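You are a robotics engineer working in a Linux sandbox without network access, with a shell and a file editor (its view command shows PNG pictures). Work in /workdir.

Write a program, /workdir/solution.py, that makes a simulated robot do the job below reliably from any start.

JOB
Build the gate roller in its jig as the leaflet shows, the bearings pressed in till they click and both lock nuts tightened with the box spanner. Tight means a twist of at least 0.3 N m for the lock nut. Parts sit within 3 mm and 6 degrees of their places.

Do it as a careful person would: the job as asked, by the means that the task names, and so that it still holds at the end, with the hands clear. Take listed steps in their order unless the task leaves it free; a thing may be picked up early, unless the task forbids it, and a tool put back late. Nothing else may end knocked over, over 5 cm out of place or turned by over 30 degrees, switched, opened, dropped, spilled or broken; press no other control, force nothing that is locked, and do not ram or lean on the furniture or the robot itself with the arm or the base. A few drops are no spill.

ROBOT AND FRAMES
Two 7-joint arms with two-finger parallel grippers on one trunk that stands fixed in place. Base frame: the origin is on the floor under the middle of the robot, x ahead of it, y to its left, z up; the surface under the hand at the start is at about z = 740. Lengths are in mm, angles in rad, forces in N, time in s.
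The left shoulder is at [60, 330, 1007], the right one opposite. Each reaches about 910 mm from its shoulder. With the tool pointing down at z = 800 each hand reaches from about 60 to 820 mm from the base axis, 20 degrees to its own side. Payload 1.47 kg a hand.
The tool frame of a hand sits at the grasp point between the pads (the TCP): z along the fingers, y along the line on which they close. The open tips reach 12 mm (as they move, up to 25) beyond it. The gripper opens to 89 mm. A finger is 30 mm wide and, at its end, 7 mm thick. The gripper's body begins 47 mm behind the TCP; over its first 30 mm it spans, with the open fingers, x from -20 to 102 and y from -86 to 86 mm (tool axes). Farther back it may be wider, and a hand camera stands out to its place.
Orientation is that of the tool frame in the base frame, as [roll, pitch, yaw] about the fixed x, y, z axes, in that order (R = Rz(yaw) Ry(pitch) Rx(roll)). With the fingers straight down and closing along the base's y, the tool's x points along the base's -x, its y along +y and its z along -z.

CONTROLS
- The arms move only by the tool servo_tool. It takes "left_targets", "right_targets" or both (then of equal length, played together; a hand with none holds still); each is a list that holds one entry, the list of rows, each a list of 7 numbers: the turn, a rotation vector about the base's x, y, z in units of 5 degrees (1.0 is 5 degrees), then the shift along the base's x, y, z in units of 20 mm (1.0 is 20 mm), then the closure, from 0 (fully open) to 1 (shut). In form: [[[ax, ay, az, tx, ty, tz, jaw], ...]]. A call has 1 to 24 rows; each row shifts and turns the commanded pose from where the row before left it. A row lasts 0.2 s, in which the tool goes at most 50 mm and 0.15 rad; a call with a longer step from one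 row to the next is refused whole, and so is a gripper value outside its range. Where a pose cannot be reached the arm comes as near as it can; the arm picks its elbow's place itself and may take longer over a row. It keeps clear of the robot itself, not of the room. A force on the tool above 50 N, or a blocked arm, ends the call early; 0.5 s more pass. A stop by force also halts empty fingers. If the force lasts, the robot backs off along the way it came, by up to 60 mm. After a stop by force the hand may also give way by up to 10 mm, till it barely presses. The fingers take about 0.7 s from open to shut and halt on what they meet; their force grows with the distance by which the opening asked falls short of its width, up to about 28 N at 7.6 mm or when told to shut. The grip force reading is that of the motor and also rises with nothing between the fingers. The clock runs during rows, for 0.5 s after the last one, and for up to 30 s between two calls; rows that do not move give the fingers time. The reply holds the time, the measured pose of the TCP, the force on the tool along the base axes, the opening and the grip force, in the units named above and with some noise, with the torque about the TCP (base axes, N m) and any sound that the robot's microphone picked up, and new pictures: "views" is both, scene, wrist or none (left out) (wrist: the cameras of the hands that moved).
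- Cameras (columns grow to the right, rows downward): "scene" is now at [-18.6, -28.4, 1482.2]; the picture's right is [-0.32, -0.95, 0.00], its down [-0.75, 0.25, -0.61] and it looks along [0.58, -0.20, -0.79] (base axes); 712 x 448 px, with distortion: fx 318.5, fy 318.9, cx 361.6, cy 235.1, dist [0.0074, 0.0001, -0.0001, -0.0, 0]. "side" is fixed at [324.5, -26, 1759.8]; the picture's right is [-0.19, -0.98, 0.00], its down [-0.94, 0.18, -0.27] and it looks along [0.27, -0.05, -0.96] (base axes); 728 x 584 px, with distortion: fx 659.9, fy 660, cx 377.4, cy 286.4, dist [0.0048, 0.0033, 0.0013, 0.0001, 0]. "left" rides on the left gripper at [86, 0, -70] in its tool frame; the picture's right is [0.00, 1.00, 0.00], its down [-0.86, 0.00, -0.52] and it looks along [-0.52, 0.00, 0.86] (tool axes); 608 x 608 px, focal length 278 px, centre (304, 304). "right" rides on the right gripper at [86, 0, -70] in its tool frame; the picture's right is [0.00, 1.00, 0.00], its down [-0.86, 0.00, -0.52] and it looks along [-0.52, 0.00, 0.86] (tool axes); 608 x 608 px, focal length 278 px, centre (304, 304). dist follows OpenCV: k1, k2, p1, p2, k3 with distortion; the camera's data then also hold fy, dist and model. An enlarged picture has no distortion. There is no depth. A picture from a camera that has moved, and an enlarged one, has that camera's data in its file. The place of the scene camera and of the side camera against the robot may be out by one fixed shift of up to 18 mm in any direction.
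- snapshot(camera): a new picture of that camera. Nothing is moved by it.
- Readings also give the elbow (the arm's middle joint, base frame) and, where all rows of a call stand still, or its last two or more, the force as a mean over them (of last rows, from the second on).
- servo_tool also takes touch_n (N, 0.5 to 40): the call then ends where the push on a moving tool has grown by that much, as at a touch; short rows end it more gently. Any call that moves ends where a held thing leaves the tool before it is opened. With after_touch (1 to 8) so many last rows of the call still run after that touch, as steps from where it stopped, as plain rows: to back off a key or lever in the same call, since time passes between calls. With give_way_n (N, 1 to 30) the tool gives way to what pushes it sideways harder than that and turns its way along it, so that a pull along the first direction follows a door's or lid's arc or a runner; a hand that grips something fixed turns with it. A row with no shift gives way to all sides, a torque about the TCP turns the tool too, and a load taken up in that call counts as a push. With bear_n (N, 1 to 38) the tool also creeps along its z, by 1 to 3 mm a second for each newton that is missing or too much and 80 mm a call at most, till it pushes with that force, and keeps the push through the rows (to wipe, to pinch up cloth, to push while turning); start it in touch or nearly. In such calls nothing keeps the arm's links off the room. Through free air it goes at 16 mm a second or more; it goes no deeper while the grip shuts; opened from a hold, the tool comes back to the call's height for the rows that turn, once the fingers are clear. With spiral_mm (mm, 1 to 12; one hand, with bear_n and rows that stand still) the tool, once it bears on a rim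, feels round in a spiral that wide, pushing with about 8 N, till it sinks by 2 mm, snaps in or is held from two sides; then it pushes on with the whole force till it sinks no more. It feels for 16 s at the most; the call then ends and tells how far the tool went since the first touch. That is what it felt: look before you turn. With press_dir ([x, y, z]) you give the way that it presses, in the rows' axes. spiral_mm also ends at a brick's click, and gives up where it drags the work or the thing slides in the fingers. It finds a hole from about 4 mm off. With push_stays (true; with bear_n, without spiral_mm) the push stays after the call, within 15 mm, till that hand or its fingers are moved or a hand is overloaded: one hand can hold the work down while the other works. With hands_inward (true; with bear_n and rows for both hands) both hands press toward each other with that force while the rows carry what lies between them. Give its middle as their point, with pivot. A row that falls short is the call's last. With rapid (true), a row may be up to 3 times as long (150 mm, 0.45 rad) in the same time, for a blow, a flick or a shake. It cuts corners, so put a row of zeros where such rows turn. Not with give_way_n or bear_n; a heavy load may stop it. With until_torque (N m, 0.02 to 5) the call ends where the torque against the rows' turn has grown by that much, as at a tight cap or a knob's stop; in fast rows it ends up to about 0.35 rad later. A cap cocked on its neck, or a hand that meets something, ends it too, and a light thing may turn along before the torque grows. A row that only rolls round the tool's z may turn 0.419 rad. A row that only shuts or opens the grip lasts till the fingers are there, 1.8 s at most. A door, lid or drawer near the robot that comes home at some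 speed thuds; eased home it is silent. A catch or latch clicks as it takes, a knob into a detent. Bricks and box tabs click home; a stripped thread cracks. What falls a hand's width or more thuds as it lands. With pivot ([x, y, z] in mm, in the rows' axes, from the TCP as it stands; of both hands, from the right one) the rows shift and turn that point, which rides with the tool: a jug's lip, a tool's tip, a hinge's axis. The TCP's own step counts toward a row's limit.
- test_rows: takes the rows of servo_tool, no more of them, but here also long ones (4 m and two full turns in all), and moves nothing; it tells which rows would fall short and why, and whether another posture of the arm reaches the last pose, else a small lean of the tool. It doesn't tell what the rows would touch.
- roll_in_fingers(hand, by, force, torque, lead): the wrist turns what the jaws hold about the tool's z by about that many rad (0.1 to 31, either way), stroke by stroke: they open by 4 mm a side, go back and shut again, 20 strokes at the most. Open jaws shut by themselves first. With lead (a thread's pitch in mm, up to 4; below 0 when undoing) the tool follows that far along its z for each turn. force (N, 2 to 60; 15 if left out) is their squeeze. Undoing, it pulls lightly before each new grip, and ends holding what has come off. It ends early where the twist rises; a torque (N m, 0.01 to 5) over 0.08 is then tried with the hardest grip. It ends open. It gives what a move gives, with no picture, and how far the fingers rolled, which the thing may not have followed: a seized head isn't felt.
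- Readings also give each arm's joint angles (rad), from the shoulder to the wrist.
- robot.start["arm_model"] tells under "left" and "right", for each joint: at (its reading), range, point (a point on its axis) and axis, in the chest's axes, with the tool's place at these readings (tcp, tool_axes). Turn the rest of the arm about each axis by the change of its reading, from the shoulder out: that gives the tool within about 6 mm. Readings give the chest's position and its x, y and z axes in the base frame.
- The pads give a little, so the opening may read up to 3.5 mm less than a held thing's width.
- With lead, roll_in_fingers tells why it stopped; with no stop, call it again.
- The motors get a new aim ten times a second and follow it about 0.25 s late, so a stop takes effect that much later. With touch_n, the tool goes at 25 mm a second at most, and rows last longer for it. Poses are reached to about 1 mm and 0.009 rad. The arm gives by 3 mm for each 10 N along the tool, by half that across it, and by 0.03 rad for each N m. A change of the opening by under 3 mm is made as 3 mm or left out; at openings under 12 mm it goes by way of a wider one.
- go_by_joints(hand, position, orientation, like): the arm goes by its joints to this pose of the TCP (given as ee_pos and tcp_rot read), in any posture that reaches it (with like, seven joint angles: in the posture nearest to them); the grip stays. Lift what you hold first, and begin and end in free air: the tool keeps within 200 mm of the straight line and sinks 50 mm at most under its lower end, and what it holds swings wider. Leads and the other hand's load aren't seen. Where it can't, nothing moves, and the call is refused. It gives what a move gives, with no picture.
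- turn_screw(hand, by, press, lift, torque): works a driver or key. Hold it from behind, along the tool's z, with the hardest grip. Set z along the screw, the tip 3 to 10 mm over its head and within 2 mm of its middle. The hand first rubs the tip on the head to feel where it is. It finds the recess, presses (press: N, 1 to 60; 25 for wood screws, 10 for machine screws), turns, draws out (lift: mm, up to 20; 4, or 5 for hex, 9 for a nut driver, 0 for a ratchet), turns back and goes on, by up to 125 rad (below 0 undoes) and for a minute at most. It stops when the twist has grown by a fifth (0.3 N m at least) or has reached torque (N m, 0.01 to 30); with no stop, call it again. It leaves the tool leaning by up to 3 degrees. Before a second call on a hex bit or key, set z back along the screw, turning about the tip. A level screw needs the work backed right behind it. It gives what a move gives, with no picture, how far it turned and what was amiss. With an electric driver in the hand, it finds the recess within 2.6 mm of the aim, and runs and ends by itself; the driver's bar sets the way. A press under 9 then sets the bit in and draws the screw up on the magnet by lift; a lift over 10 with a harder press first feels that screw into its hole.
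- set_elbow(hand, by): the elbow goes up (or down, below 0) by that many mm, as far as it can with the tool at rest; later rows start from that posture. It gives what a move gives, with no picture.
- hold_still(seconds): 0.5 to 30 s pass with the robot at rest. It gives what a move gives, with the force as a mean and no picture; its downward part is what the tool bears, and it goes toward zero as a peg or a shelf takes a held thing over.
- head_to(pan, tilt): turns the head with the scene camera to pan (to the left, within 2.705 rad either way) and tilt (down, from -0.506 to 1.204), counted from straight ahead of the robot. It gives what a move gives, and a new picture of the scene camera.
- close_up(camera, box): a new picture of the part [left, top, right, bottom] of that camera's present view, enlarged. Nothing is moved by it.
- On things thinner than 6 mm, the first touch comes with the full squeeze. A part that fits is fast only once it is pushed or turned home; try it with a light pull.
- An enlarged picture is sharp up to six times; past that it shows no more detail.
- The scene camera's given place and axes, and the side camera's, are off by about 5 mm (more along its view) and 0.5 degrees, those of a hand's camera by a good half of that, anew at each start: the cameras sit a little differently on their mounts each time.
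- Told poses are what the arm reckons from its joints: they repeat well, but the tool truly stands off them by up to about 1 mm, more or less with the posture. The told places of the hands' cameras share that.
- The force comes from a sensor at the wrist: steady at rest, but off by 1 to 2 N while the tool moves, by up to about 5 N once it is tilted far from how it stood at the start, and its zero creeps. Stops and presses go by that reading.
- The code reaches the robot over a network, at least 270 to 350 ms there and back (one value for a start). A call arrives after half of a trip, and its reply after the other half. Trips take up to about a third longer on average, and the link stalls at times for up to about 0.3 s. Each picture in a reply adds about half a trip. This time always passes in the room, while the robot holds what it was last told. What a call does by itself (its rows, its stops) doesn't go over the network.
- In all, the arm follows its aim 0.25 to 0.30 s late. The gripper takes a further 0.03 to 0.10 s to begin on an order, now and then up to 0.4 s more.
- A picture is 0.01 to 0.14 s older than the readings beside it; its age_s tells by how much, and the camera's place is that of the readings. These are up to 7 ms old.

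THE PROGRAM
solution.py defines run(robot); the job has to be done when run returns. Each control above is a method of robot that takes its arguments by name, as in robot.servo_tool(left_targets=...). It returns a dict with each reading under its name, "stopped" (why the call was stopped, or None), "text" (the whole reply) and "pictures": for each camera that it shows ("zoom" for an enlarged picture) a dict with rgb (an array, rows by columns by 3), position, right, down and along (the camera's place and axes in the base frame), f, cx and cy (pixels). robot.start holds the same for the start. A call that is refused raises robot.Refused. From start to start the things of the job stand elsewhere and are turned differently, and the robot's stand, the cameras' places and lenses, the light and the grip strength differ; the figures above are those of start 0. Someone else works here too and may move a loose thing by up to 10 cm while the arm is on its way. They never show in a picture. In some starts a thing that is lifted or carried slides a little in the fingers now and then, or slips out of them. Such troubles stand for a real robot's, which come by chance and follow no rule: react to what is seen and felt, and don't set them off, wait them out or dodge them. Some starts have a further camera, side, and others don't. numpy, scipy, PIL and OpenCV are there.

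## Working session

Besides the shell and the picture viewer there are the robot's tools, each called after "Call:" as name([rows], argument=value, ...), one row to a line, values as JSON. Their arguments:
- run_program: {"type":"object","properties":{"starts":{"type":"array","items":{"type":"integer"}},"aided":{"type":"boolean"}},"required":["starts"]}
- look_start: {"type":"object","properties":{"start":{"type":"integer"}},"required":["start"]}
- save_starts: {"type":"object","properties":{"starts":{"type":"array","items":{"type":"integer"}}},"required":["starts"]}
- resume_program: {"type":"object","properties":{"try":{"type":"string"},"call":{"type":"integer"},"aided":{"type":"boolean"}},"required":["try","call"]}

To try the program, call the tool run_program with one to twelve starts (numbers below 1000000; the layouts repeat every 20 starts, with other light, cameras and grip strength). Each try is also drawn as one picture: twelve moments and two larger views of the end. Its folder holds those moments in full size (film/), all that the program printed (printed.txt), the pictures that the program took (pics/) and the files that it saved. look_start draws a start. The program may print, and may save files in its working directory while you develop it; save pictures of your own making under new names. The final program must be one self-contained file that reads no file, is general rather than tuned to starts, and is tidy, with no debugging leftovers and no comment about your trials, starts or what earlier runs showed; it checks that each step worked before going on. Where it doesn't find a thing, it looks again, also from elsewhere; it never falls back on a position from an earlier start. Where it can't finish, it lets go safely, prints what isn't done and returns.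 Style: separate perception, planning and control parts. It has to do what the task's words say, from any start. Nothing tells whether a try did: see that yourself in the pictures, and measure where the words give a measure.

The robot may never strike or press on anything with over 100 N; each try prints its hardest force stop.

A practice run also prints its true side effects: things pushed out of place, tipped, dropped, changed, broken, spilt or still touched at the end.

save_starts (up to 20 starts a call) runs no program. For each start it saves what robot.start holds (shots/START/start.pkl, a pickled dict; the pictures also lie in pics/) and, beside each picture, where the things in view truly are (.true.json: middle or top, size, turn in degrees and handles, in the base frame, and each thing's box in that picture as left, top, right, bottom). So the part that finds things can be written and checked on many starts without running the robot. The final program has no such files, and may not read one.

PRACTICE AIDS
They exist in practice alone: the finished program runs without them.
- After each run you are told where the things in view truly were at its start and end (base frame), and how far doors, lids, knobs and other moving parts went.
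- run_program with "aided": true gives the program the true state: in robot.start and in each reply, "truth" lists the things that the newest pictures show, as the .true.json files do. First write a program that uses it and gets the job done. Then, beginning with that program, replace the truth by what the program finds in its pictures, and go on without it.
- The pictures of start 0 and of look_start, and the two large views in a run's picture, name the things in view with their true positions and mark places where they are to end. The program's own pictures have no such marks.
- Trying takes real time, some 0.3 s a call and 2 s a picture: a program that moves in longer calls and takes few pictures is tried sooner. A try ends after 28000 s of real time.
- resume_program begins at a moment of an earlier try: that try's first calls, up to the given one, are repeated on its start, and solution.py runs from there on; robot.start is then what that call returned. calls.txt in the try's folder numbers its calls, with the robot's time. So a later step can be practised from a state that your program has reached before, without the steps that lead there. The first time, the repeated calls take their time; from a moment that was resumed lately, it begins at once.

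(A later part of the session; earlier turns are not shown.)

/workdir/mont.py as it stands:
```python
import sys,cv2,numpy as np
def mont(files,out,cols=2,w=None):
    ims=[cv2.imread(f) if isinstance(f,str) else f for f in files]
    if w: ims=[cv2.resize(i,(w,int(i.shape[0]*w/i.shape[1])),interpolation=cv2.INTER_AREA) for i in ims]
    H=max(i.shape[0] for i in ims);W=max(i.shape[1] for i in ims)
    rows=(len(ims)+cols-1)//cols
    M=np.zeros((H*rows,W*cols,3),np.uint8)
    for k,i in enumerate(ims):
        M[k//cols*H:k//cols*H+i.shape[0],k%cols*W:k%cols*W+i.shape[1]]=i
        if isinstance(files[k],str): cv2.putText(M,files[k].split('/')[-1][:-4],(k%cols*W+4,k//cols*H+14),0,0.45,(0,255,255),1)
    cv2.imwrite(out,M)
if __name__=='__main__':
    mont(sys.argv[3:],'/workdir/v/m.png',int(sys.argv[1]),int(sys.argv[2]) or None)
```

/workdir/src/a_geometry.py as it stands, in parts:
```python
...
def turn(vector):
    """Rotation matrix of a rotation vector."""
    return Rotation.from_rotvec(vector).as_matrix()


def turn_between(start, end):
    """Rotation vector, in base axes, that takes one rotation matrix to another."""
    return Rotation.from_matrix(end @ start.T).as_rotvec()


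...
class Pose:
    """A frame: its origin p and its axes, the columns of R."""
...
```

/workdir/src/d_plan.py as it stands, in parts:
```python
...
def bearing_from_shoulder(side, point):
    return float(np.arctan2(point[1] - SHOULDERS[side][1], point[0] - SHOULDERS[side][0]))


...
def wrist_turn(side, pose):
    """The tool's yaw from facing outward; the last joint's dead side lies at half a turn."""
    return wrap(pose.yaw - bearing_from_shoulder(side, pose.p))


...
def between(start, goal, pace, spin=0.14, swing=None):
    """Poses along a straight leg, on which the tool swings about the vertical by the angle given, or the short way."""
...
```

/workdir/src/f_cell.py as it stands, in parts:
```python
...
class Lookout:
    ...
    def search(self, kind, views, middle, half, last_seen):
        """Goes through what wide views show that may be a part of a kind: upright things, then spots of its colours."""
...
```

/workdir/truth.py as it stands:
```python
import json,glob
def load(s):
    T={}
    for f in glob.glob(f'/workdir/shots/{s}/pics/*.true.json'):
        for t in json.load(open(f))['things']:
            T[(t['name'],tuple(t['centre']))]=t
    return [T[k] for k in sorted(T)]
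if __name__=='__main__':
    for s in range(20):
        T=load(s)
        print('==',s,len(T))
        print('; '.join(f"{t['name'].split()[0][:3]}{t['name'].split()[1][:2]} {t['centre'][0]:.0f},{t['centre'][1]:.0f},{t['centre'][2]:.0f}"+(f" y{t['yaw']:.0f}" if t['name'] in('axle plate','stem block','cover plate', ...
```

```bash
cd /workdir && cat src/h_job.py dev/log.py dev/d2.py
```

```text
# =============================================================================
# The job
# =============================================================================

MOST_MOVES = 12
PRESS_LEAN, PRESS_OPENING, MOST_PRESS = 0.35, 13.0, 43.0
LEFT_FOR_SPANNER = 2.2
STROKE = 2.6
TIGHTENING_TORQUE, ENOUGH_TORQUE = 0.5, 0.42


class Job:
    def __init__(self, robot):
        self.cell = Cell(robot)
        self.scene, self.lookout, self.handler = self.cell.scene, Lookout(self.cell), Handler(self.cell)
        self.setbacks = (Trouble, robot.Refused)

    def persist(self, step, *arguments):
        """Repeats a step until it gives a result, freeing the hands after each setback."""
        for _ in range(MOST_MOVES):
            try:
                result = step(*arguments)
                if result:
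                    return result
            except self.setbacks as setback:
                print(f"Setback: {setback}")
                say('SETBACK', setback)
                self.free_hands()
        raise Trouble("it did not work in several attempts")

    def free_hands(self):
        for _ in range(3):
            try:
                return self.handler.recover()
            except self.setbacks as setback:
                print(f"Setback: {setback}")
                say('SETBACK', setback)

    def sides_for(self, thing):
        return sorted(SIGNS, key=lambda side: side != nearest_side(thing.pose.p))

    # ----- parts

    def make_handy(self, thing):
        """Sets a thing that no one grip brings to its seat down where, and how, it is easier to take."""
        grip = grip_for_bench(self.scene, thing, self.sides_for(thing))
        say('handy', grip)
        if grip is None:
            raise Trouble(f"there is no way to take the {thing.kind.name}")
        self.handler.set_aside(self.handler.pick(thing, grip))

    def bring(self, thing, seat):
        grip = grip_for_seat(self.scene, thing, seat, self.sides_for(thing), square=thing.kind is NUT)
        say(grip)
        if grip is None:
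            self.make_handy(thing)
        elif thing.kind is NUT:
            self.start_nut(self.handler.pick(thing, grip), seat, grip.goal)
        else:
            self.handler.put(self.handler.pick(thing, grip), seat, grip.goal)

    def ease_down(self, thing, seat):
        """A part that hangs above its seat is led on down, since pulling at it could lift the whole work."""
        thing.pose = Pose.level(thing.pose.p, thing.pose.yaw)
        below = Seat(thing.kind, None, thing.pose.raised(-seat.height_of(thing)), seat.short, 2 * np.pi, short=seat.short)
        grip = grip_for_seat(self.scene, thing, below, self.sides_for(thing))
        say('ease', grip)
        if grip is None:
            raise Trouble(f"there is no way to take the {thing.kind.name}")
        self.handler.push_down(thing, grip)

    def build_in(self, seat):
        """One move toward a filled seat; gives the part once it is seen to sit there."""
        thing = self.lookout.locate(seat.kind)
        height = seat.height_of(thing)
        say('height', height)
        if height is None or height < -4.0:
            self.bring(thing, seat)
        elif seat.kind is NUT and height > LEFT_FOR_SPANNER + 1.5:
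            self.run_nut_down(thing, height)
        elif seat.kind is not NUT and height > seat.short + 2.5:
            self.ease_down(thing, seat)
        else:
            if seat.kind is BEARING:
                self.press_bearing(seat, thing)
            self.cell.sounds.clear()
            self.scene.loose.remove(thing)
            self.scene.built.append(Thing(thing.kind, Pose.level([*thing.pose.p[:2], seat.pose.p[2]], thing.pose.yaw)))
            return self.scene.built[-1]
        return None

    def press_bearing(self, seat, bearing):
        """Presses with the corners of the leaning finger tips, one each side of the axle, so that none bears on the wheel."""
        arm = self.cell.use(nearest_side(bearing.pose.p))
        axes = tool_axes(bearing_from_shoulder(arm.side, bearing.pose.p), PRESS_LEAN)
        home = Pose([*bearing.pose.p[:2], seat.pose.p[2]] - axes @ [-FINGER_HALF_WIDTH, 0, tip_reach(PRESS_OPENING)], axes)
        arm.open_to(PRESS_OPENING)
        self.cell.travel(arm, home.raised(34))
        arm.settle(home.raised(34))
        unloaded, pushed = arm.force, np.zeros(3)
        self.walk_in(arm, home)
        while not self.cell.has_heard_click() and (arm.force - unloaded)[2] < MOST_PRESS and pushed[2] > -50:
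            step = np.array([*0.25 * (arm.force - unloaded)[:2], -3.0 if (arm.force - unloaded)[2] < 25 else -1.5])
            pushed = np.zeros(3) if arm.nudge(step) else pushed + step
            if not pushed.any():
                break
        say('pressed', self.cell.has_heard_click(), arm.force, pushed, arm.pose.p - home.p)
        arm.nudge(-pushed, rows=4)
        arm.move(home.raised(38), pace=10.0)
        if not self.cell.has_heard_click():
            raise Trouble("the bearing did not click")

    @staticmethod
    def walk_in(arm, home):
        """Gets the finger tips down on a bearing that lies square in its wheel. A cocked one is tapped in by its edges."""
        ahead = turn(UP * home.yaw) @ [8.0, 0, 0]
        for touch in (6, 10, 16, 16):
            arm.feel((home.raised(11), 3.0), (home.raised(-4), 1.0), touch=4)
            say('press touch', arm.pose.p - home.p, arm.opening)
            if arm.pose.p[2] - home.p[2] > 12:
                raise Trouble("the fingers do not get down to the bearing")
            if arm.pose.p[2] - home.p[2] < 3.2:
                return
            for spot in (home.shifted(ahead), home.shifted(-ahead)):
                arm.move(arm.pose.raised(3), spot.raised(12), pace=5.0)
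                arm.feel((spot.raised(-10), 1.0), touch=touch)
                say('tap', arm.pose.p - spot.p, arm.force)
            arm.move(arm.pose.raised(3), home.raised(13), pace=5.0)
        raise Trouble("the bearing sticks on its way into the wheel")

    # ----- nuts

    def start_nut(self, arm, seat, goal):
        """Sets a nut on its axle and gives it a first turn."""
        if self.handler.slide_in(arm, seat, goal) > 2.0:
            raise Trouble("the nut does not sit on its axle")
        arm.call("roll_in_fingers", hand=arm.side, by=2 * np.pi, force=15, lead=THREAD_PITCH)
        self.handler.let_go(arm, HOVER)

    def run_nut_down(self, nut, height):
        """Turns a nut on with the fingers, stopping well before it bears on the cover."""
        arm = self.cell.use(nearest_side(nut.pose.p))
        hold = Pose([0, 0, tip_reach(17) - 8.0], tool_axes(0))
        taking = min((pose * hold for pose in same_poses(Pose.level(nut.pose.p, nut.pose.yaw), NUT.period)),
                     key=lambda pose: awkwardness(arm.side, pose))
        arm.open_to(26)
        self.cell.travel(arm, taking.raised(18))
        arm.settle(taking.raised(18))
        if arm.feel((taking, 2.0), (taking, 2.0), touch=5):
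            raise Trouble("the fingers do not get round the nut")
        angle = 2 * np.pi * (height - LEFT_FOR_SPANNER) / THREAD_PITCH
        arm.call("roll_in_fingers", hand=arm.side, by=min(angle, 25.0), force=15, lead=THREAD_PITCH)
        arm.move(arm.pose.raised(HOVER), pace=10.0)

    def socket_seat(self, seat, nut):
        """The spanner's place on a nut: its handle across two flats, its socket just clear of the cover."""
        height = seat.pose.p[2] - NUT.height + SPANNER.height + 1.5
        return Seat(SPANNER, None, Pose.level([*nut.pose.p[:2], height], nut.pose.yaw + np.pi / 6), 12.0, NUT.period)

    def spanner_for(self, seat):
        """One move toward an arm that holds the spanner and reaches a seat with it; gives that arm once there is one."""
        def turns_freely(side):
            return stretch(side, Pose(seat.pose.p, tool_axes(0)).raised(36)) <= MOST_STRETCH

        arm = self.cell.holder()
        if arm is not None:
            return arm if turns_freely(arm.side) else self.handler.set_aside(arm)
        spanner = self.lookout.locate(SPANNER)
        grip = grip_for_seat(self.scene, spanner, seat, [side for side in self.sides_for(spanner) if turns_freely(side)], square=True)
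        return self.handler.pick(spanner, grip) if grip else self.make_handy(spanner)

    def tighten(self, seat, nut):
        """One move toward a tight nut, mostly a stroke of the spanner; tells whether the nut is tight."""
        arm = self.spanner_for(self.socket_seat(seat, nut))
        if arm is None:
            return False

        def wound_back(socket):
            return min(same_poses(socket.pose, socket.period),
                       key=lambda goal: abs(wrist_turn(arm.side, goal * arm.load.pose.inverse()) - STROKE + 0.4))

        over = (wound_back(self.socket_seat(seat, nut)) * arm.load.pose.inverse()).raised(HOVER)
        self.cell.travel(arm, sight_pose(self.scene, arm.side, over, arm.opening, arm.load, nut.pose(NUT.edges.points[::8])))
        seen = measure(NUT, [arm.close_up(nut.pose.p, 22)], nut.pose.p)
        say('nut', seen)
        if seen is None or seat.height_of(seen) is None:
            raise Trouble("the nut does not show on its axle")
        nut.pose = Pose.level([*seen.pose.p[:2], nut.pose.p[2]], seen.pose.yaw)
        socket = self.socket_seat(seat, nut)
        if self.handler.slide_in(arm, socket, wound_back(socket), beyond=0.0) > 2.5:
            raise Trouble("the spanner does not go over the nut")
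        twist = self.stroke(arm)
        if arm.feel((arm.pose.raised(HOVER), 4.0), touch=12):
            raise Trouble("the spanner does not come off the nut")
        return twist >= ENOUGH_TORQUE

    def stroke(self, arm):
        """Turns the spanner on a nut as far as the wrist goes or till the nut is tight; gives the twist at the end."""
        start, unloaded, foot = arm.pose, arm.torque[2], Pose(arm.held.pose([0, 0, -SPANNER.height]))
        poses = [turned(foot, -angle) * foot.inverse() * start for angle in np.arange(0.07, arm.wrist + STROKE, 0.07)]
        if not arm.send(arm.steps((pose, 10.0) for pose in poses), until_torque=0.15):
            arm.rest()
        twist = arm.torque[2] - unloaded
        for step in range(30):
            if twist >= TIGHTENING_TORQUE or arm.wrist < -MOST_WRIST_TURN or (step > 2 and twist < 0.12):
                break
            arm.nudge(spin=-0.04)
            twist = arm.torque[2] - unloaded
            say('twist', twist, arm.pose, arm.opening, arm.force)
        for _ in range(8):
            arm.nudge(spin=0.03)
            if arm.torque[2] - unloaded < 0.04:
                break
        return twist

    def put_spanner_back(self, seat):
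        """One move toward the spanner on its stand; tells whether it is seen there."""
        if self.cell.holder() is None:
            height = seat.height_of(self.lookout.locate(SPANNER))
            if height is not None and abs(height) < 4.0:
                return True
        arm = self.spanner_for(seat)
        if arm is not None:
            self.handler.put(arm, seat, min(same_poses(seat.pose, seat.period),
                                            key=lambda goal: awkwardness(arm.side, goal * arm.load.pose.inverse())))
        return False

    def do(self):
        self.cell.unfold()
        self.lookout.first_survey()
        jig = self.lookout.measure_board(JIG, self.scene.fixtures[JIG].pose)
        plate = self.persist(self.build_in, Seat(PLATE, jig, Pose([0, 0, JIG_FLOOR + 5]), 8.0, 2 * np.pi, JIG.edges))
        seats = seats_on(plate)
        parts = []
        for seat in seats:
            parts.append(self.persist(self.build_in, seat))
            save_state(self.cell, str(len(parts)))
        self.finish(seats[-2:], parts[-2:])

    def finish(self, seats, nuts):
        for seat, nut in zip(seats, nuts):
            self.persist(self.tighten, seat, nut)
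        stand = self.scene.fixtures[SPANNER_STAND]
        self.persist(self.put_spanner_back, Seat(SPANNER, stand, Pose([0, 0, SPANNER.height]), PEG_HEIGHT, np.pi, SPANNER_STAND.edges))
        self.cell.use(None)
        print("Done.")


def run(robot):
    Job(robot).do()


import pickle, time
np.set_printoptions(precision=2,suppress=True,linewidth=200)
LOG=[]; TAG=['']; NC=[0]; VERB=[False]
_vinit=View.__init__
def _vi(self,picture,mount,opening):
    _vinit(self,picture,mount,opening)
    d={k:v for k,v in picture.items() if k!='rgb'}
    d['jpg']=cv2.imencode('.jpg',self.rgb[...,::-1],[cv2.IMWRITE_JPEG_QUALITY,97,cv2.IMWRITE_JPEG_SAMPLING_FACTOR,cv2.IMWRITE_JPEG_SAMPLING_FACTOR_444])[1]
    d['mount']=(mount.mount.p,mount.mount.R); d['wood']=mount.wood; d['oid']=id(mount); d['tag']=TAG[0]; d['opening']=opening; self.n=len(LOG); LOG.append(1); NC[0]+=1
    with open('views.pkl','ab') as f: pickle.dump(d,f)
View.__init__=_vi
Thing.__repr__=lambda t:f"<{t.kind.name} {t.pose.p} y{np.degrees(t.pose.yaw):.1f} t{np.degrees(np.arccos(np.clip(t.pose.R[2,2],-1,1))):.1f} s{t.score:.2f}>"
Pose.__repr__=lambda t:f"<{t.p} y{np.degrees(t.yaw):.1f} t{np.degrees(t.tilt):.1f}>"
Grip.__repr__=lambda g:f"<grip {g.side} w{g.handle.width} {g.tool} lean {g.lean} c{g.cost:.2f} goal {g.goal}>"
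LF=open('log.txt','a'); JF=open('joints.txt','a')
def say(*a): print(f'[c{NC[0]} v{len(LOG)-1}]',*[round(x,2) if isinstance(x,float) else x for x in a],flush=True,file=LF)
_call=Arm.call
def _c(self,control,**k):
    r=_call(self,control,**k); NC[0]+=1
    print(NC[0],self.side[0],control[:5],self._read('joint angles'),self.pose,self._read('elbow'),file=JF,flush=True)
    known=('time','stopped','text','pictures','truth')
    extra={a:b for a,b in self.reading.items() if a not in known and not a.startswith(('left_','right_','chest','head','left joints','right joints','stopped'))}
    if r or extra or VERB[0]: say('  >',control,{a:b for a,b in k.items() if 'targets' not in a},r and r.split('; the commanded')[0],extra or '',self.pose,self.force,self.torque,self.opening)
    return r
Arm.call=_c
_fe=fit_edges
def fit_edges(views,edges,pose,doubt,cue=None,starts=80):
    f=_fe(views,edges,pose,doubt,cue,starts); return f
def _logged(name):
    fn=globals()[name]
    def plain(x):
        if isinstance(x,View): return ('V',x.n)
        if isinstance(x,Thing): return ('T',x.kind.name,x.pose.p,x.pose.R,x.score)
        if isinstance(x,Fit): return ('T',PLATE.name,x.pose.p,x.pose.R,x.score())
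        if isinstance(x,Pose): return ('P',x.p,x.R)
        if isinstance(x,Kind): return ('K',x.name)
        if isinstance(x,list): return [plain(y) for y in x]
        return x
    def w(*a,**k):
        r=fn(*a,**k)
        with open('fits.pkl','ab') as f: pickle.dump((name,plain(list(a)),{x:plain(y) for x,y in k.items()},plain(r)),f)
        return r
    globals()[name]=w
for _n in ('measure','follow','realign','search_pose'): _logged(_n)
KINDS={k.name:k for k in (SPACER,BEARING,WHEEL,NUT,BLOCK,COVER,PLATE,SPANNER,JIG,RACK,NUT_STAND,LEAFLET,SPANNER_STAND)}
def save_state(F,name):
    F.arms['left'].rest(); T=lambda t:t and (t.kind.name,t.pose.p,t.pose.R,t.score)
    pickle.dump(dict(f=[T(t) for t in F.scene.fixtures.values()],l=[T(t) for t in F.scene.loose],b=[T(t) for t in F.scene.built],nc=NC[0],
        a={s:(a.optics.mount.p,a.optics.mount.R,a.optics.wood,a.jaw,T(a.load)) for s,a in F.arms.items()}),open(f'state_{name}.pkl','wb'))
    say('STATE',name)
def load_state(F,path):
    d=pickle.load(open(path,'rb')); T=lambda t:t and Thing(KINDS[t[0]],Pose(t[1],t[2]),t[3])
    F.scene.fixtures={KINDS[t[0]]:T(t) for t in d['f']}; F.scene.loose=[T(t) for t in d['l']]; F.scene.built=[T(t) for t in d['b']]; NC[0]=d['nc']
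    for s,(p,R,w,j,l) in d['a'].items(): a=F.arms[s]; a.optics.mount=Pose(p,R); a.optics.wood=w; a.jaw=j; a.load=T(l)

# trial: lay parts on their sides, then let the program right them
def run(robot):
    global setting_down
    job=Job(robot); cell,scene,look,H=job.cell,job.scene,job.lookout,job.handler
    rng=np.random.default_rng(int(abs(robot.start['left_ee_pos'][0])*1000+robot.start['pictures']['scene']['f']*1000))
    cell.unfold(); look.first_survey()
    def tumble(t,target):
        gs=grips_in_reach(scene,t,job.sides_for(t),lambda l:0 if abs(l-target)<.02 else np.inf)
        if t.kind in (BLOCK,SPANNER) and rng.random()<.7: gs.sort(key=lambda g:g.handle.cost==0)
        g=next((g for g in gs if can_take(scene,t,g,1.0)),None)
        if g is None: return False
        arm=H.pick(t,g); part=arm.load.pose(part_points(t.kind)); hand=np.vstack([gripper_points(round(g.opening),0.0)[0],part])
        for _ in range(999):
            spot=np.array([rng.uniform(400,700),rng.uniform(-330,330),740.])
            pose=Pose(R=tool_axes(bearing_from_shoulder(arm.side,spot)+rng.uniform(-.5,.5),1.2)); pose=pose.shifted(spot-[*pose(part).mean(axis=0)[:2],pose(hand)[:,2].min()-2])
            if scene.clearance(pose(hand),bench=False)>20 and reaches(arm.side,pose,pose.raised(60)) and 600>flat_distance(spot,SHOULDERS[arm.side])>480: break
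        cell.travel(arm,pose.raised(15)); arm.feel((pose,2.0),touch=5); H.let_go(arm,50,10); cell.use(None)
        h=scene.loose[0]; h.pose=Pose([*h.pose(h.kind.middle)[:2]+rng.normal(0,15,2),740+h.kind.height]); return True
    def right(kind):
        t=look.locate(kind)
        if t.pose.R[2,2]>.98: return t
        job.make_handy(t)
    for kind in rng.permutation([SPANNER,NUT,NUT,SPACER,BEARING,WHEEL,BLOCK]):
        try:
            say('==== TRIAL',kind.name)
            t=look.locate(kind)
            if not tumble(t,-.4): job.make_handy(t); tumble(look.locate(kind),-.4)
            if kind in (NUT,WHEEL) and rng.random()<.5: tumble(look.locate(kind),-1.9)
            say('==== RIGHTING'); say('==== OK',job.persist(right,kind))
        except job.setbacks as e:
            say('==== FAILED',e); job.free_hands()
MOST_MOVES=6
```

```bash
cd /workdir && ls runs | tail -12 && python3 -c "
import pickle,numpy as np
np.set_printoptions(precision=3,suppress=True,linewidth=200)
d=pickle.load(open('shots/0/start.pkl','rb'))
print(d.keys())
import pprint; pprint.pprint(d['arm_model'],width=200)
"
```

```text
018_start207
018_start213
019_start101
019_start102
019_start107
019_start110
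019_start117
019_start9
020_start107
020_start205
020_start206
020_start9
dict_keys(['stopped', 'text', 'time', 'left_ee_pos', 'left_tcp_rot', 'left_wrist_force', 'left_wrist_torque', 'left_width', 'left_grasp_force', 'left_joint angles', 'left_elbow', 'right_ee_pos', 'right_tcp_rot', 'right_wrist_force', 'right_wrist_torque', 'right_width', 'right_grasp_force', 'right_joint angles', 'right_elbow', 'chest position', 'chest axes', 'head pan, tilt', 'pictures', 'arm_model'])
{'left': {'at': [0.7929, -0.15097, -0.29356, 2.07886, -0.04677, 1.20812, -2.62253],
          'axis': [[0.0, 0.0, -1.0], [0.7124, 0.7017, 0.0], [0.1055, -0.1072, -0.9886], [0.4812, 0.8755, -0.0435], [-0.8117, 0.4637, 0.3551], [0.4961, 0.8682, 0.0002], [0.0003, -0.0004, 1.0]],
          'point': [[60.0, 330.0, 0.0], [60.0, 330.0, 0.0], [29.1, 361.4, 289.7], [74.8, 336.7, 297.2], [378.4, 167.3, 248.0], [378.4, 167.3, 248.0], [444.4, 129.7, 150.9]],
          'range': [[-3.05433, 3.05433], [-2.02458, 2.05949], [-3.05433, 3.05433], [-0.05236, 3.15905], [-3.05433, 3.05433], [-1.65806, 3.10669], [-3.05433, 3.05433]],
          'slides': [False, False, False, False, False, False, False],
          'tcp': [444.4, 129.7, 1.1],
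          'tool_axes': [[-1.0, 0.0001, 0.0003], [0.0001, 1.0, 0.0004], [-0.0003, 0.0004, -1.0]]},
 'right': {'at': [1.93365, -0.64874, -1.52751, 1.84516, -0.6627, 1.37776, -2.57488],
           'axis': [[0.0, 0.0, 1.0], [-0.9349, -0.355, 0.0], [0.2145, -0.5648, 0.7969], [-0.3231, 0.7289, 0.6036], [0.8292, 0.5254, -0.1907], [-0.5353, 0.8446, -0.0005], [0.0013, 0.0003, -1.0]],
           'point': [[60.0, -330.0, 0.0], [60.0, -330.0, 0.0], [122.8, -495.5, 233.5], [171.2, -475.2, 234.9], [490.6, -329.2, 229.6], [490.6, -329.2, 229.6], [554.9, -288.5, 132.6]],
           'range': [[-3.05433, 3.05433], [-2.02458, 2.05949], [-3.05433, 3.05433], [-0.05236, 3.15905], [-3.05433, 3.05433], [-1.65806, 3.10669], [-3.05433, 3.05433]],
           'slides': [False, False, False, False, False, False, False],
           'tcp': [555.1, -288.5, -17.2],
           'tool_axes': [[-1.0, 0.0019, -0.0013], [0.0019, 1.0, 0.0003], [0.0013, 0.0003, -1.0]]}}
```

```bash
cd /workdir && for r in runs/020_*; do echo $r; grep -E "====|SETBACK" $r/log.txt | cut -c1-170 | awk '{k=$0; sub(/^\[[^]]*\]/,"",k); if(k!=p) print; p=k}' | head -50; done
```

```text
runs/020_start107
[c31 v13] ==== TRIAL lock nut
[c46 v16] ==== RIGHTING
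[c50 v18] ==== OK <lock nut [487.64 -59.1  749.66] y6.0 t0.6 s0.87>
[c50 v18] ==== TRIAL stem block
[c66 v20] ==== RIGHTING
[c97 v31] ==== OK <stem block [450.86 114.25 768.13] y-180.0 t0.1 s0.94>
[c97 v31] ==== TRIAL brass spacer
[c104 v32] ==== FAILED the right arm does not reach [ 534. -208.  800.]
[c105 v32] ==== TRIAL box spanner
[c125 v35] ==== RIGHTING
[c151 v46] SETBACK the left arm does not reach [690. 110. 950.]
[c192 v56] ==== FAILED it did not work in several attempts
[c193 v56] ==== TRIAL grooved wheel
[c210 v58] ==== RIGHTING
[c224 v63] SETBACK the left arm does not reach [322.  16. 884.]
[c228 v64] ==== OK <grooved wheel [685.56 -51.36 758.14] y0.0 t0.0 s0.87>
[c228 v64] ==== TRIAL lock nut
[c267 v77] ==== FAILED something is in the way at the lock nut
[c268 v77] ==== TRIAL ball bearing
[c284 v79] ==== RIGHTING
[c304 v87] SETBACK the left arm does not reach [411. 285. 805.]
[c321 v91] SETBACK the left arm does not reach [387. -71. 787.]
[c336 v92] ==== OK <ball bearing [ 774.27 -425.29  748.82] y0.0 t0.0 s0.95>
runs/020_start205
[c31 v13] ==== TRIAL ball bearing
[c47 v15] ==== RIGHTING
[c49 v16] ==== OK <ball bearing [ 592.95 -131.4   749.11] y0.0 t0.0 s0.90>
[c49 v16] ==== TRIAL brass spacer
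[c52 v16] ==== FAILED the right arm does not reach [692. -54. 844.]
[c53 v16] ==== TRIAL lock nut
[c56 v16] ==== FAILED the right arm does not reach [ 649. -205.  858.]
[c57 v16] ==== TRIAL stem block
[c71 v18] ==== RIGHTING
[c107 v29] ==== OK <stem block [400.61 -66.9  767.09] y-27.5 t0.0 s0.84>
[c107 v29] ==== TRIAL box spanner
[c116 v31] ==== FAILED the left arm does not reach [553. 490. 893.]
[c117 v31] ==== TRIAL grooved wheel
[c123 v32] ==== FAILED the left arm does not reach [413.  52. 798.]
[c124 v32] ==== TRIAL lock nut
[c128 v32] ==== FAILED the right arm does not reach [ 649. -205.  858.]
runs/020_start206
[c31 v13] ==== TRIAL ball bearing
[c44 v15] ==== FAILED the left hand has met something
[c50 v15] ==== TRIAL stem block
[c64 v17] ==== RIGHTING
[c89 v27] SETBACK the left arm was stopped: stopped in row 12 (left hand): the held thing left the tool; the commanded pose is now the measured one
[c102 v33] ==== OK <stem block [480.22 263.69 768.46] y-124.9 t0.1 s0.95>
[c102 v33] ==== TRIAL brass spacer
[c105 v33] ==== FAILED the left arm does not reach [718. 136. 844.]
[c106 v33] ==== TRIAL box spanner
[c114 v35] ==== FAILED the left arm does not reach [553. 490. 893.]
[c115 v35] ==== TRIAL lock nut
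[c155 v47] ==== RIGHTING
[c159 v49] ==== OK <lock nut [ 546.74 -149.64  749.76] y46.2 t1.5 s0.85>
[c159 v49] ==== TRIAL lock nut
[c167 v51] ==== FAILED the right arm does not reach [ 548. -150.  800.]
[c168 v51] ==== TRIAL grooved wheel
[c173 v51] ==== FAILED the left arm does not reach [638. 127. 852.]
runs/020_start9
[c31 v13] ==== TRIAL box spanner
[c50 v16] ==== RIGHTING
[c71 v26] SETBACK the box spanner is no longer where it was
[c90 v30] SETBACK the right arm does not reach [ 407. -135.  824.]
[c181 v68] SETBACK no box spanner is to be found
[c185 v68] SETBACK the right arm does not reach [ 407. -135.  824.]
[c271 v106] SETBACK no box spanner is to be found
[c275 v106] SETBACK the right arm does not reach [ 407. -135.  824.]
[c363 v144] SETBACK no box spanner is to be found
[c367 v144] SETBACK the right arm does not reach [ 407. -135.  824.]
[c455 v182] SETBACK no box spanner is to be found
[c459 v182] SETBACK the right arm does not reach [ 407. -135.  824.]
[c467 v182] ==== FAILED it did not work in several attempts
[c471 v182] SETBACK the right arm does not reach [ 407. -135.  824.]
[c479 v182] ==== TRIAL lock nut
[c482 v182] ==== FAILED the right arm does not reach [ 650. -308.  858.]
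[c486 v182] SETBACK the right arm does not reach [ 407. -135.  824.]
[c494 v182] ==== TRIAL stem block
[c509 v184] ==== RIGHTING
[c537 v194] SETBACK the left arm does not reach [ 412. -131.  781.]
[c564 v199] SETBACK the right arm does not reach [ 120. -401.  898.]
[c568 v199] SETBACK the left arm does not reach [ 412. -131.  781.]
[c608 v212] SETBACK the left arm does not reach [690. 110. 950.]
[c613 v212] SETBACK the left arm does not reach [ 412. -131.  781.]
[c630 v214] SETBACK the left arm does not reach [690. 110. 950.]
[c635 v214] SETBACK the left arm does not reach [ 412. -131.  781.]
[c652 v216] SETBACK the left arm does not reach [690. 110. 950.]
[c657 v216] SETBACK the left arm does not reach [ 412. -131.  781.]
[c674 v218] SETBACK the left arm does not reach [690. 110. 950.]
[c679 v218] SETBACK the left arm does not reach [ 412. -131.  781.]
[c689 v218] ==== FAILED it did not work in several attempts
[c693 v218] SETBACK the left arm does not reach [ 412. -131.  781.]
[c701 v218] ==== TRIAL brass spacer
[c707 v219] ==== FAILED the left arm does not reach [466.  41. 800.]
[c711 v219] SETBACK the left arm does not reach [ 412. -131.  781.]
[c719 v219] ==== TRIAL grooved wheel
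[c722 v219] ==== FAILED the left arm does not reach [678.  86. 852.]
[c726 v219] SETBACK the left arm does not reach [ 412. -131.  781.]
[c734 v219] ==== TRIAL ball bearing
[c742 v221] ==== FAILED something is in the way at the ball bearing
[c746 v221] SETBACK the left arm does not reach [ 412. -131.  781.]
[c754 v221] ==== TRIAL lock nut
[c776 v226] ==== RIGHTING
[c780 v228] ==== OK <lock nut [415.82  85.98 749.93] y42.2 t0.4 s0.87>
```

```bash
cd /workdir && sed -n '25,60p' runs/020_start205/joints.txt | cut -c1-150; echo; grep -B3 -A3 "FAILED the right arm does not reach \[692" runs/020_start205/log.txt | cut -c1-400; echo; sed -n '20,36p' runs/020_start206/joints.txt | cut -c1-150;  grep -B6 "FAILED the left hand has met" runs/020_start206/log.txt | cut -c1-400
```

```text
41 r servo [-0.02  1.2   0.43  0.84 -0.72  0.85 -2.4 ] <[ 841.9 -223.5  795.7] y164.9 t22.8> [ 351.  -314.  1070.1]
42 r servo [-0.58  0.78  0.82  2.06  0.13  0.13 -1.17] <[ 644.4 -160.3  785.1] y58.5 t37.4> [ 274.1 -424.1 1191.1]
43 r servo [-0.09  1.21  0.78  2.3   0.39 -1.64 -0.62] <[ 540.6 -128.9  779. ] y3.2 t68.8> [ 348.9 -318.1 1076.1]
44 r servo [-0.08  1.22  0.77  2.29  0.38 -1.65 -0.61] <[ 540.4 -127.7  776.1] y2.8 t69.0> [ 350.  -316.1 1073.1]
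45 r servo [-0.08  1.22  0.77  2.29  0.38 -1.65 -0.61] <[ 540.4 -127.8  776.3] y2.8 t69.0> [ 350.  -316.1 1073.1]
46 r servo [-0.1   1.04  0.83  2.38  0.5  -1.59 -0.59] <[ 540.7 -127.7  825.4] y2.8 t69.0> [ 332.8 -318.1 1124.1]
47 r servo [-1.26  0.88  1.75  1.8   2.29 -1.55 -2.54] <[ 430.3 -420.  1000.9] y-0.1 t0.2> [ 175.8 -523.1 1202. ]
48 r servo [-0.26  1.15  1.32  1.46  2.03 -1.4  -2.42] <[ 516.7 -141.9  843.3] y22.4 t0.3> [ 336.2 -349.  1116.1]
50 r servo [ 0.21  1.37  1.29  0.51  1.91 -1.61 -2.85] <[ 583.2 -108.2  842.8] y23.0 t0.3> [ 334.  -221.  1050.2]
51 r servo [ 0.21  1.37  1.29  0.51  1.91 -1.61 -2.85] <[ 583.7 -108.2  843.3] y23.0 t0.1> [ 334.  -221.  1050.2]
52 r servo [ 0.22  1.38  1.29  0.48  1.9  -1.62 -2.86] <[ 584.  -107.2  843.2] y23.0 t0.0> [ 332.  -217.  1048.9]
53 r servo [ 0.24  1.36  1.33  0.44  1.87 -1.65 -2.88] <[ 583.1 -108.8  860.3] y22.9 t0.2> [ 329.1 -213.1 1055.1]
54 r servo [ 0.17  1.36  1.4   0.55  1.81 -1.65 -2.83] <[ 588.1 -116.6  862.1] y22.5 t0.8> [ 336.2 -231.  1059.3]
55 r servo [ 0.19  1.37  1.4   0.46  1.8  -1.66 -2.88] <[ 593.1 -127.4  861.3] y21.9 t0.8> [ 334.  -224.8 1055.9]
56 r servo [ 0.18  1.37  1.41  0.46  1.8  -1.66 -2.89] <[ 595.3 -130.9  861.7] y21.8 t1.0> [ 335.  -227.  1055.9]
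57 r servo [ 0.18  1.33  1.33  0.46  1.88 -1.66 -2.89] <[ 594.2 -131.4  879.5] y21.4 t1.5> [ 333.1 -227.1 1065. ]
58 r servo [-1.27  0.57  1.49  1.75  2.57 -1.37 -2.82] <[ 429.3 -421.   999.3] y0.0 t0.4> [ 157.8 -470.1 1251.1]
59 l servo [ 0.37 -0.23 -0.27  2.6  -0.08  0.76  0.06] <[413.  291.2 861.5] y-6.3 t0.2> [  50.   348.9 1304.1]
61 l servo [ 0.37 -0.23 -0.27  2.61 -0.08  0.76  0.06] <[413.  291.4 861.8] y-6.2 t0.2> [  48.9  349.  1303.9]
62 l servo [ 0.46  0.33 -0.2   2.09 -0.25  1.03 -0.62] <[492.1 272.4 811.8] y-59.6 t23.1> [ 195.1  276.1 1266.9]
64 l servo [ 0.45  0.39 -0.2   2.1  -0.25  0.96 -0.61] <[491.5 272.4 782.4] y-59.5 t23.1> [ 208.9  269.9 1258.1]
65 l servo [ 0.45  0.39 -0.2   2.1  -0.25  0.96 -0.61] <[491.5 272.3 782.5] y-59.5 t23.1> [ 208.9  269.9 1258.1]
66 l servo [ 0.45  0.34 -0.2   2.09 -0.25  1.02 -0.62] <[491.5 272.1 808. ] y-59.5 t23.0> [ 196.1  276.3 1266.1]
67 l servo [ 2.09  1.84 -0.99  2.52  3.04  0.45 -0.92] <[514.1 294.  778. ] y11.2 t68.5> [-39.   69.9 900.9]
68 l servo [ 2.12  1.86 -1.    2.53  3.01  0.45 -0.88] <[515.1 288.5 788.5] y12.1 t69.4> [-45.   74.1 897.2]
69 l servo [ 2.12  1.86 -1.    2.53  3.01  0.45 -0.88] <[515.2 288.3 788.4] y12.1 t69.5> [-45.   74.1 897.2]
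70 l servo [ 2.12  1.79 -1.13  2.62  2.86  0.51 -0.87] <[515.4 288.7 837.9] y12.0 t69.4> [-45.  65. 922.]
71 l servo [ 1.35  1.07 -2.1   2.19  0.87  1.65 -1.01] <[ 429.1  419.4 1000.9] y-0.1 t0.1> [ 158.1  102.  1171. ]
72 l servo [ 1.5   1.25 -1.75  2.27  1.21  1.5  -0.84] <[477.4 304.  860.8] y-3.1 t0.4> [ 130.    57.9 1107. ]
74 l servo [ 1.67  1.25 -1.9   2.16  1.12  1.65 -0.62] <[471.6 213.5 929.7] y-3.9 t0.1> [  82.1   54.2 1116.1]
76 l servo [ 1.77  1.27 -2.07  2.48  1.    1.62 -0.87] <[387.5 309.5 929.6] y-3.5 t0.4> [  52.1   54.2 1118.1]
78 l servo [ 1.3   1.07 -1.85  2.16  1.01  1.5  -0.97] <[483.7 394.  929.5] y-3.6 t0.2> [ 174.9  101.1 1158.8]
80 l servo [ 1.28  1.11 -1.73  1.9   1.08  1.56 -0.72] <[557.  300.  929.7] y-3.6 t0.3> [ 183.9   96.9 1144. ]
82 l servo [ 1.57  1.2  -1.76  2.35  1.18  1.45 -0.85] <[458.6 304.9 861.7] y-3.6 t0.3> [ 111.    59.9 1122.1]
84 l servo [ 1.71  1.23 -1.84  2.27  1.13  1.54 -0.67] <[457.9 234.7 898.1] y-4.0 t0.2> [  72.   55. 1120.]
86 l servo [ 1.8   1.24 -1.99  2.53  1.05  1.53 -0.87] <[388.  305.8 898.1] y-4.6 t0.2> [  45.1   55.1 1121. ]

[c50 v16]   > servo_tool {} None {'right hand out of reach, approached as far as the arm can': 'row 4 (row 4: joint 6 at its end (1 is at the shoulder); short by 8.0 mm and 0.0 rad)', 'hardest press of base, trunk or arm so far': '54 N', 'stops so far': 1} <[ 583.2 -108.2  842.8] y23.0 t0.3> [ 0.1 -0.5 -0.2] [0.1  0.02 0.  ] 39.7
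[c51 v16]   > servo_tool {} None {'right hand out of reach, approached as far as the arm can': 'row 1 (row 1: joint 6 at its end (1 is at the shoulder); short by 30.0 mm and 0.0 rad)', 'hardest press of base, trunk or arm so far': '54 N', 'stops so far': 1} <[ 583.7 -108.2  843.3] y23.0 t0.1> [ 0.2 -0.7 -0.3] [0.11 0.04 0.  ] 39.7
[c52 v16]   > servo_tool {} None {'right hand out of reach, approached as far as the arm can': 'row 1 (row 1: joint 6 at its end (1 is at the shoulder); short by 30.0 mm and 0.0 rad)', 'hardest press of base, trunk or arm so far': '54 N', 'stops so far': 1} <[ 584.  -107.2  843.2] y23.0 t0.0> [ 0.2 -0.4 -0.4] [ 0.06  0.03 -0.01] 39.7
[c52 v16] ==== FAILED the right arm does not reach [692. -54. 844.]
[c53 v16]   > servo_tool {'touch_n': 14} None {'right hand out of reach, approached as far as the arm can': 'row 5 (row 5: joint 6 at its end (1 is at the shoulder); short by 5.0 mm and 0.0 rad)', 'hardest press of base, trunk or arm so far': '54 N', 'stops so far': 1} <[ 583.1 -108.8  860.3] y22.9 t0.2> [ 0.1 -0.5 -0.2] [0.06 0.02 0.  ] 39.7
[c53 v16] ==== TRIAL lock nut
[c54 v16]   > servo_tool {} None {'right hand out of reach, approached as far as the arm can': 'row 2 (row 2: joint 6 at its end (1 is at the shoulder); short by 20.0 mm and 0.017 rad)', 'hardest press of base, trunk or arm so far': '54 N', 'stops so far': 1} <[ 588.1 -116.6  862.1] y22.5 t0.8> [ 0.7 -0.6  0.1] [0.08 0.1  0.  ] 39.7

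35 l servo [ 0.48  0.97 -0.18  1.02  0.18  1.01 -0.08] <[737.   61.6 831.9] y-21.6 t8.9> [ 305.   214.  1130.1]
36 l servo [ 0.45  1.21 -0.34  0.73  0.64  1.04  2.12] <[777.5  44.  805.5] y116.6 t19.7> [ 330.2  220.  1065.1]
37 l servo [ 0.5   1.22 -0.39  0.77  0.67  0.88  2.42] <[798.8  36.3 800.2] y134.5 t23.1> [ 326.   208.  1061.1]
39 l servo [ 0.5   1.22 -0.39  0.76  0.67  0.89  2.43] <[797.8  35.7 800.9] y135.1 t22.8> [ 326.   208.  1061.1]
40 l servo [ 0.49  1.28 -0.37  0.75  0.68  0.84  2.41] <[797.6  35.7 769.5] y135.3 t23.1> [ 329.1  207.9 1045. ]
41 l servo [ 0.49  1.28 -0.37  0.75  0.68  0.84  2.41] <[797.6  35.7 769.7] y135.3 t23.1> [ 329.1  207.9 1045. ]
42 l servo [ 0.5   1.23 -0.38  0.77  0.67  0.87  2.42] <[797.7  35.3 795.2] y135.2 t23.1> [ 326.1  208.  1059. ]
43 l servo [ 1.14  0.87 -0.77  1.78 -0.17  0.35  1.32] <[675.1  91.2 797.1] y28.5 t39.4> [ 198.   120.1 1165.8]
44 l servo [ 1.24  1.45 -1.05  2.22 -0.02 -1.26  1.16] <[617.7 118.9 785.7] y-22.0 t69.7> [ 199.1   67.  1018.1]
45 l servo [ 1.26  1.38 -1.1   2.26 -0.1  -1.24  1.17] <[617.  117.7 809. ] y-22.4 t68.8> [ 193.1   65.  1038.9]
46 l servo [ 0.7   1.02  0.47  1.05 -0.37  1.55  0.18] <[ 399.  -148.8  789.7] y-54.6 t22.8> [ 254.1  135.1 1119.9]
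47 l servo [ 0.7   1.04  0.46  1.07 -0.37  1.51  0.18] <[ 399.6 -147.5  769.8] y-54.6 t22.7> [ 257.   133.9 1114. ]
48 l servo [ 0.7   1.04  0.46  1.07 -0.37  1.51  0.18] <[ 399.6 -147.5  769.8] y-54.6 t22.7> [ 257.   133.9 1114. ]
49 l servo [ 0.7   1.04  0.46  1.07 -0.37  1.51  0.18] <[ 399.4 -147.4  770.9] y-54.6 t22.7> [ 256.1  134.  1114. ]
50 l servo [ 0.75  1.08  0.45  0.87 -0.36  1.66  0.15] <[ 408.3 -161.5  811.9] y-54.6 t22.7> [ 249.1  120.9 1103. ]
51 l servo [-0.   -0.68  0.2   2.93  0.16  0.9  -0.12] <[301.5 287.8 861.7] y-9.8 t0.6> [ -84.2  318.8 1267. ]
53 l servo [-0.   -0.69  0.2   2.94  0.16  0.89 -0.12] <[301.5 287.8 861.7] y-9.8 t0.1> [ -87.1  319.1 1266. ]
[c31 v13] <brass spacer [ 692.8 -278.4  749. ] y0.0 t0.0 s0.64>
[c31 v13] ==== TRIAL ball bearing
[c34 v14] inspect <ball bearing [796.8  37.6 749. ] y0.0 t0.0 s0.95> <ball bearing [796.53  38.02 749.31] y0.0 t0.0 s0.95>
[c38 v15] hover 0.89 [-0.42 -0.45 -0.  ]
[c40 v15] down [-0.13 -0.25 -0.7 ]
[c41 v15] shut 29.3 [-0.5  0.3  0.1]
[c44 v15] ==== FAILED the left hand has met something
```

```bash
cd /workdir && cat dev/ld.py && cat dev/p2.py && cat > dev/k0.py <<'EOF'
import pickle,numpy as np
exec(open('/workdir/dev/ld.py').read())
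AM=pickle.load(open('/workdir/shots/0/start.pkl','rb'))['arm_model']
def fk(side,q):
    m=AM[side]; T=Pose([0,0,1007]); ax=[];pt=[]
    for a,p,d in zip(m['axis'],m['point'],np.array(q)-m['at']):
        a=np.array(a)/np.linalg.norm(a); p=np.array(p); ax.append(T.R@a); pt.append(T(p))
        R=turn(a*d); T=T*Pose(p-R@p,R)
    tool=T*Pose(m['tcp'],np.array(m['tool_axes']).T)
    ax=np.array(ax);pt=np.array(pt)
    return tool,np.vstack([np.cross(ax,tool.p-pt).T/1000,ax.T]),pt
def follow_path(side,q,poses):
    q=np.array(q,float); out=[]
    for P in poses:
        for _ in range(6):
            t,J,pt=fk(side,q); e=np.r_[(P.p-t.p)/1000,turn_between(t.R,P.R)]
            if np.abs(e).max()<1e-4: break
            q+=J.T@np.linalg.solve(J@J.T+1e-5*np.eye(6),e)
        out.append(q.copy())
    return np.array(out)
if __name__=='__main__':
    import re
    np.set_printoptions(precision=2,suppress=True,linewidth=200)
    last={}
    for l in open('/workdir/runs/020_start205/joints.txt').readlines()[:52]:
        side={'l':'left','r':'right'}[l.split()[1]]; q=np.array(re.search(r'\[(.*?)\]',l).group(1).split(),float)
        if side in last and np.abs(q-last[side]).max()>.3:
            a,b=fk(side,last[side])[0],fk(side,q)[0]
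            sw=bearing_from_shoulder(side,b.p)+wrist_turn(side,b)-bearing_from_shoulder(side,a.p)-wrist_turn(side,a)
            print(l.split()[0],q,follow_path(side,last[side],between(a,b,20,.1,sw))[-1]-q)
        last[side]=q
EOF
python3 dev/k0.py
```

```text
import glob,pickle,sys,os
exec(''.join(open(f).read() for f in sorted(glob.glob('/workdir/src/*.py'))))
np.set_printoptions(precision=2,suppress=True,linewidth=200)
sys.path.insert(0,'/workdir')
from mont import mont
import truth
def say(*a): pass
def rundir(n): return sorted(glob.glob(f'/workdir/runs/{int(n):03d}_*'))[0] if not os.path.isdir(str(n)) else n
def views(run,which=None):
    out=[]; O={}
    def OP(d):
        o=O.setdefault(d.get('oid',len(out)),Optics()); o.mount=Pose(*d['mount']); o.wood=d.get('wood',o.wood); return o
    with open(rundir(run)+'/views.pkl','rb') as f:
        while True:
            try: d=pickle.load(f)
            except EOFError: break
            if which is not None and len(out) not in which: OP(d); out.append(None); continue
            d['rgb']=cv2.imdecode(d['jpg'],1)[...,::-1]; v=View(d,OP(d),d.get('opening',88.8)); v.tag=d['tag']; v.n=len(out); out.append(v)
    return out
def show(ims,cols=3,w=None,out='/workdir/v/m.png'): mont([np.ascontiguousarray(i[...,::-1]) for i in ims],out,cols,w)
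def grid(pl,g=10,gain=1.5):
    im=np.clip(pl.rgb*float(gain),0,255).astype(np.uint8)
    for k in range(-30,31):
        x=int(round(pl.middle[0]+k*g/pl.step)); y=int(round(pl.middle[1]+k*g/pl.step))
        if 0<=x<im.shape[1]: im[::4,x]=(0,255,255) if k else (255,0,0)
        if 0<=y<im.shape[0]: im[y,::4]=(0,255,255) if k else (255,0,0)
    return im

def draw(v,edges,pose,im=None,col=(0,255,255),gain=1.4):
    if im is None: im=np.clip(v.rgb*gain,0,255).astype(np.uint8)
    for p in v.project(pose(edges.points)):
        if abs(p).max()<2000: cv2.circle(im,tuple(np.round(p*16).astype(int).tolist()),16,col,-1,cv2.LINE_AA,4)
    return im
def survey(s,run='006'):
    d=f'/workdir/runs/{run}_start{s}'; V=views(d); T,M=pickle.load(open(d+'/truth.pkl','rb'))
    for k,side in enumerate(('left','right')):
        o=Optics(Pose(*M[side]),wood_colour(V[7*k:7*k+7]))
        for v in V:
            if 7*k<=v.n<7*k+7 or np.allclose(v.optics.mount.p,o.mount.p): v.optics=o
    return V,T
class Plan(Grid):
    def __init__(s,v,f,h,st): Grid.__init__(s,f,h,st); s.rgb=s.redraw(v,v.rgb)
# offline: how the planner rights parts from their resting attitudes
from p1 import *
from scipy.spatial import ConvexHull
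def rest(k,R,xy):
    p=Pose(R=R); return Thing(k,p.shifted([*xy,740-p(part_points(k))[:,2].min()]))
X,Y=lambda a:turn([np.radians(a),0,0]),lambda a:turn([0,np.radians(a),0])
CASES={'sp rim':(SPACER,X(90)),'be rim':(BEARING,X(90)),'wh rim':(WHEEL,X(90)),'wh down':(WHEEL,X(180)),'nut side':(NUT,X(90)),'nut down':(NUT,X(180)),
 'blk side':(BLOCK,Y(90)),'blk end':(BLOCK,X(-90)),'span flat':(SPANNER,X(92)),'span prop':(SPANNER,Y(73)),'span down':(SPANNER,X(180)),'plate side':(PLATE,X(-105))}
rng=np.random.default_rng(1)
for name,(k,R) in CASES.items():
  if not sys.argv[1:] or any(a in name for a in sys.argv[1:]):
    for yaw in (0,1.6,3.1):
        s=state('/workdir/runs/017_start203/state_11.pkl'); s.loose=[]; t=rest(k,turn(UP*yaw)@R,(500,200)); s.loose.append(t)
        t0=time.time(); g=grip_for_bench(s,t,['left','right']); t1=time.time()
        if g is None: print(name,yaw,None,round(t1-t0,1)); continue
        s.loose.remove(t); h=bench_pose(s,g.side,Thing(k,g.tool.inverse()),g.handle.width); e=h and h*g.tool.inverse(); tk=t.pose*g.tool
        m=(Pose(g.handle.middle,g.tool.R).inverse()*g.tool).p+UP*tip_reach(g.handle.width)
        print(name,yaw,g.side[0],f"w{g.handle.width} lean {g.lean} slide {m[0]:.0f} depth {m[2]:.1f} share {g.handle.bearing_share(g.lean,m[2],m[0]):.2f} c{g.cost:.1f} take t{np.degrees(tk.tilt):.0f} w{wrist_turn(g.side,tk):.1f} put",h,h and f"-> {np.degrees(np.arccos(e.R[2,2].clip(-1,1))):.0f} drop {e(part_points(k))[:,2].min()-740:.1f}",round(t1-t0,1))
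5 [-0.04  0.29 -0.09  1.89  0.15  0.52 -0.23] [ 0.  0. -0. -0.  0.  0. -0.]
7 [ 0.46  0.41 -0.1   1.71 -0.21  0.61  0.52] [ 0.  0. -0.  0.  0. -0. -0.]
9 [ 0.24  0.29 -0.07  1.78  0.03  1.07  0.16] [-0. -0.  0.  0. -0. -0.  0.]
11 [ 0.22  0.1   0.23  2.04 -0.03  1.   -1.83] [ 0.01 -0.   -0.01  0.    0.   -0.   -0.  ]
13 [ 0.3   0.1   0.14  2.04 -0.02  1.    0.26] [ 0.01 -0.   -0.01  0.    0.   -0.   -0.  ]
15 [ 0.38  0.09  0.06  2.04 -0.01  1.01  2.25] [ 0. -0. -0.  0.  0. -0. -0.]
17 [ 0.25 -0.36 -0.43  2.27 -0.16  1.2  -0.1 ] [-0.02  0.    0.02  0.    0.01 -0.   -0.01]
20 [-0.04  0.29 -0.09  1.89  0.15  0.52 -0.23] [-0. -0.  0.  0. -0. -0.  0.]
22 [ 0.46  0.41 -0.1   1.71 -0.21  0.61  0.51] [ 0.  0. -0.  0.  0. -0. -0.]
24 [ 0.24  0.3  -0.07  1.77  0.02  1.08  0.17] [ 0.  0. -0. -0.  0.  0. -0.]
26 [ 0.22  0.1   0.23  2.04 -0.02  1.   -1.84] [ 0.01 -0.   -0.01  0.    0.   -0.   -0.  ]
28 [ 0.3   0.09  0.14  2.04 -0.02  1.    0.26] [ 0.01 -0.   -0.01  0.    0.   -0.   -0.  ]
30 [ 0.39  0.09  0.06  2.04 -0.01  1.    2.26] [-0. -0.  0.  0. -0. -0.  0.]
32 [ 0.01  0.95  0.23  1.06 -0.23  1.    0.1 ] [-0.01  0.    0.01 -0.   -0.01  0.    0.  ]
35 [ 0.06  1.24  0.38  0.67 -0.67  1.08 -2.14] [ -6.15  12.89   8.77 -13.14  41.54   6.65  18.66]
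42 [-0.58  0.78  0.82  2.06  0.13  0.13 -1.17] [ 0.01 -0.   -0.   -0.    0.02  0.   -0.02]
43 [-0.09  1.21  0.78  2.3   0.39 -1.64 -0.62] [-0.14  0.16  0.15 -0.02 -0.1  -0.06 -0.21]
47 [-1.26  0.88  1.75  1.8   2.29 -1.55 -2.54] [-0.01 -0.04 -0.03 -0.01  0.03  0.02 -0.03]
48 [-0.26  1.15  1.32  1.46  2.03 -1.4  -2.42] [ 0. -0. -0. -0.  0.  0. -0.]
50 [ 0.21  1.37  1.29  0.51  1.91 -1.61 -2.85] [-0.   -0.    0.    0.01 -0.    0.    0.  ]
58 [-1.27  0.57  1.49  1.75  2.57 -1.37 -2.82] [ 0.42 -0.33 -0.75 -0.04  0.41  0.12 -0.4 ]
59 [ 0.37 -0.23 -0.27  2.6  -0.08  0.76  0.06] [ 0.02 -0.   -0.02 -0.   -0.01  0.    0.01]
62 [ 0.46  0.33 -0.2   2.09 -0.25  1.03 -0.62] [ 0.02  0.   -0.02  0.    0.01 -0.   -0.01]
67 [ 2.09  1.84 -0.99  2.52  3.04  0.45 -0.92] [-1.64 -1.5   0.82  0.16  0.58  0.6  -2.22]
71 [ 1.35  1.07 -2.1   2.19  0.87  1.65 -1.01] [-0.04  0.06 -0.01 -0.01  0.04  0.05 -0.03]
```

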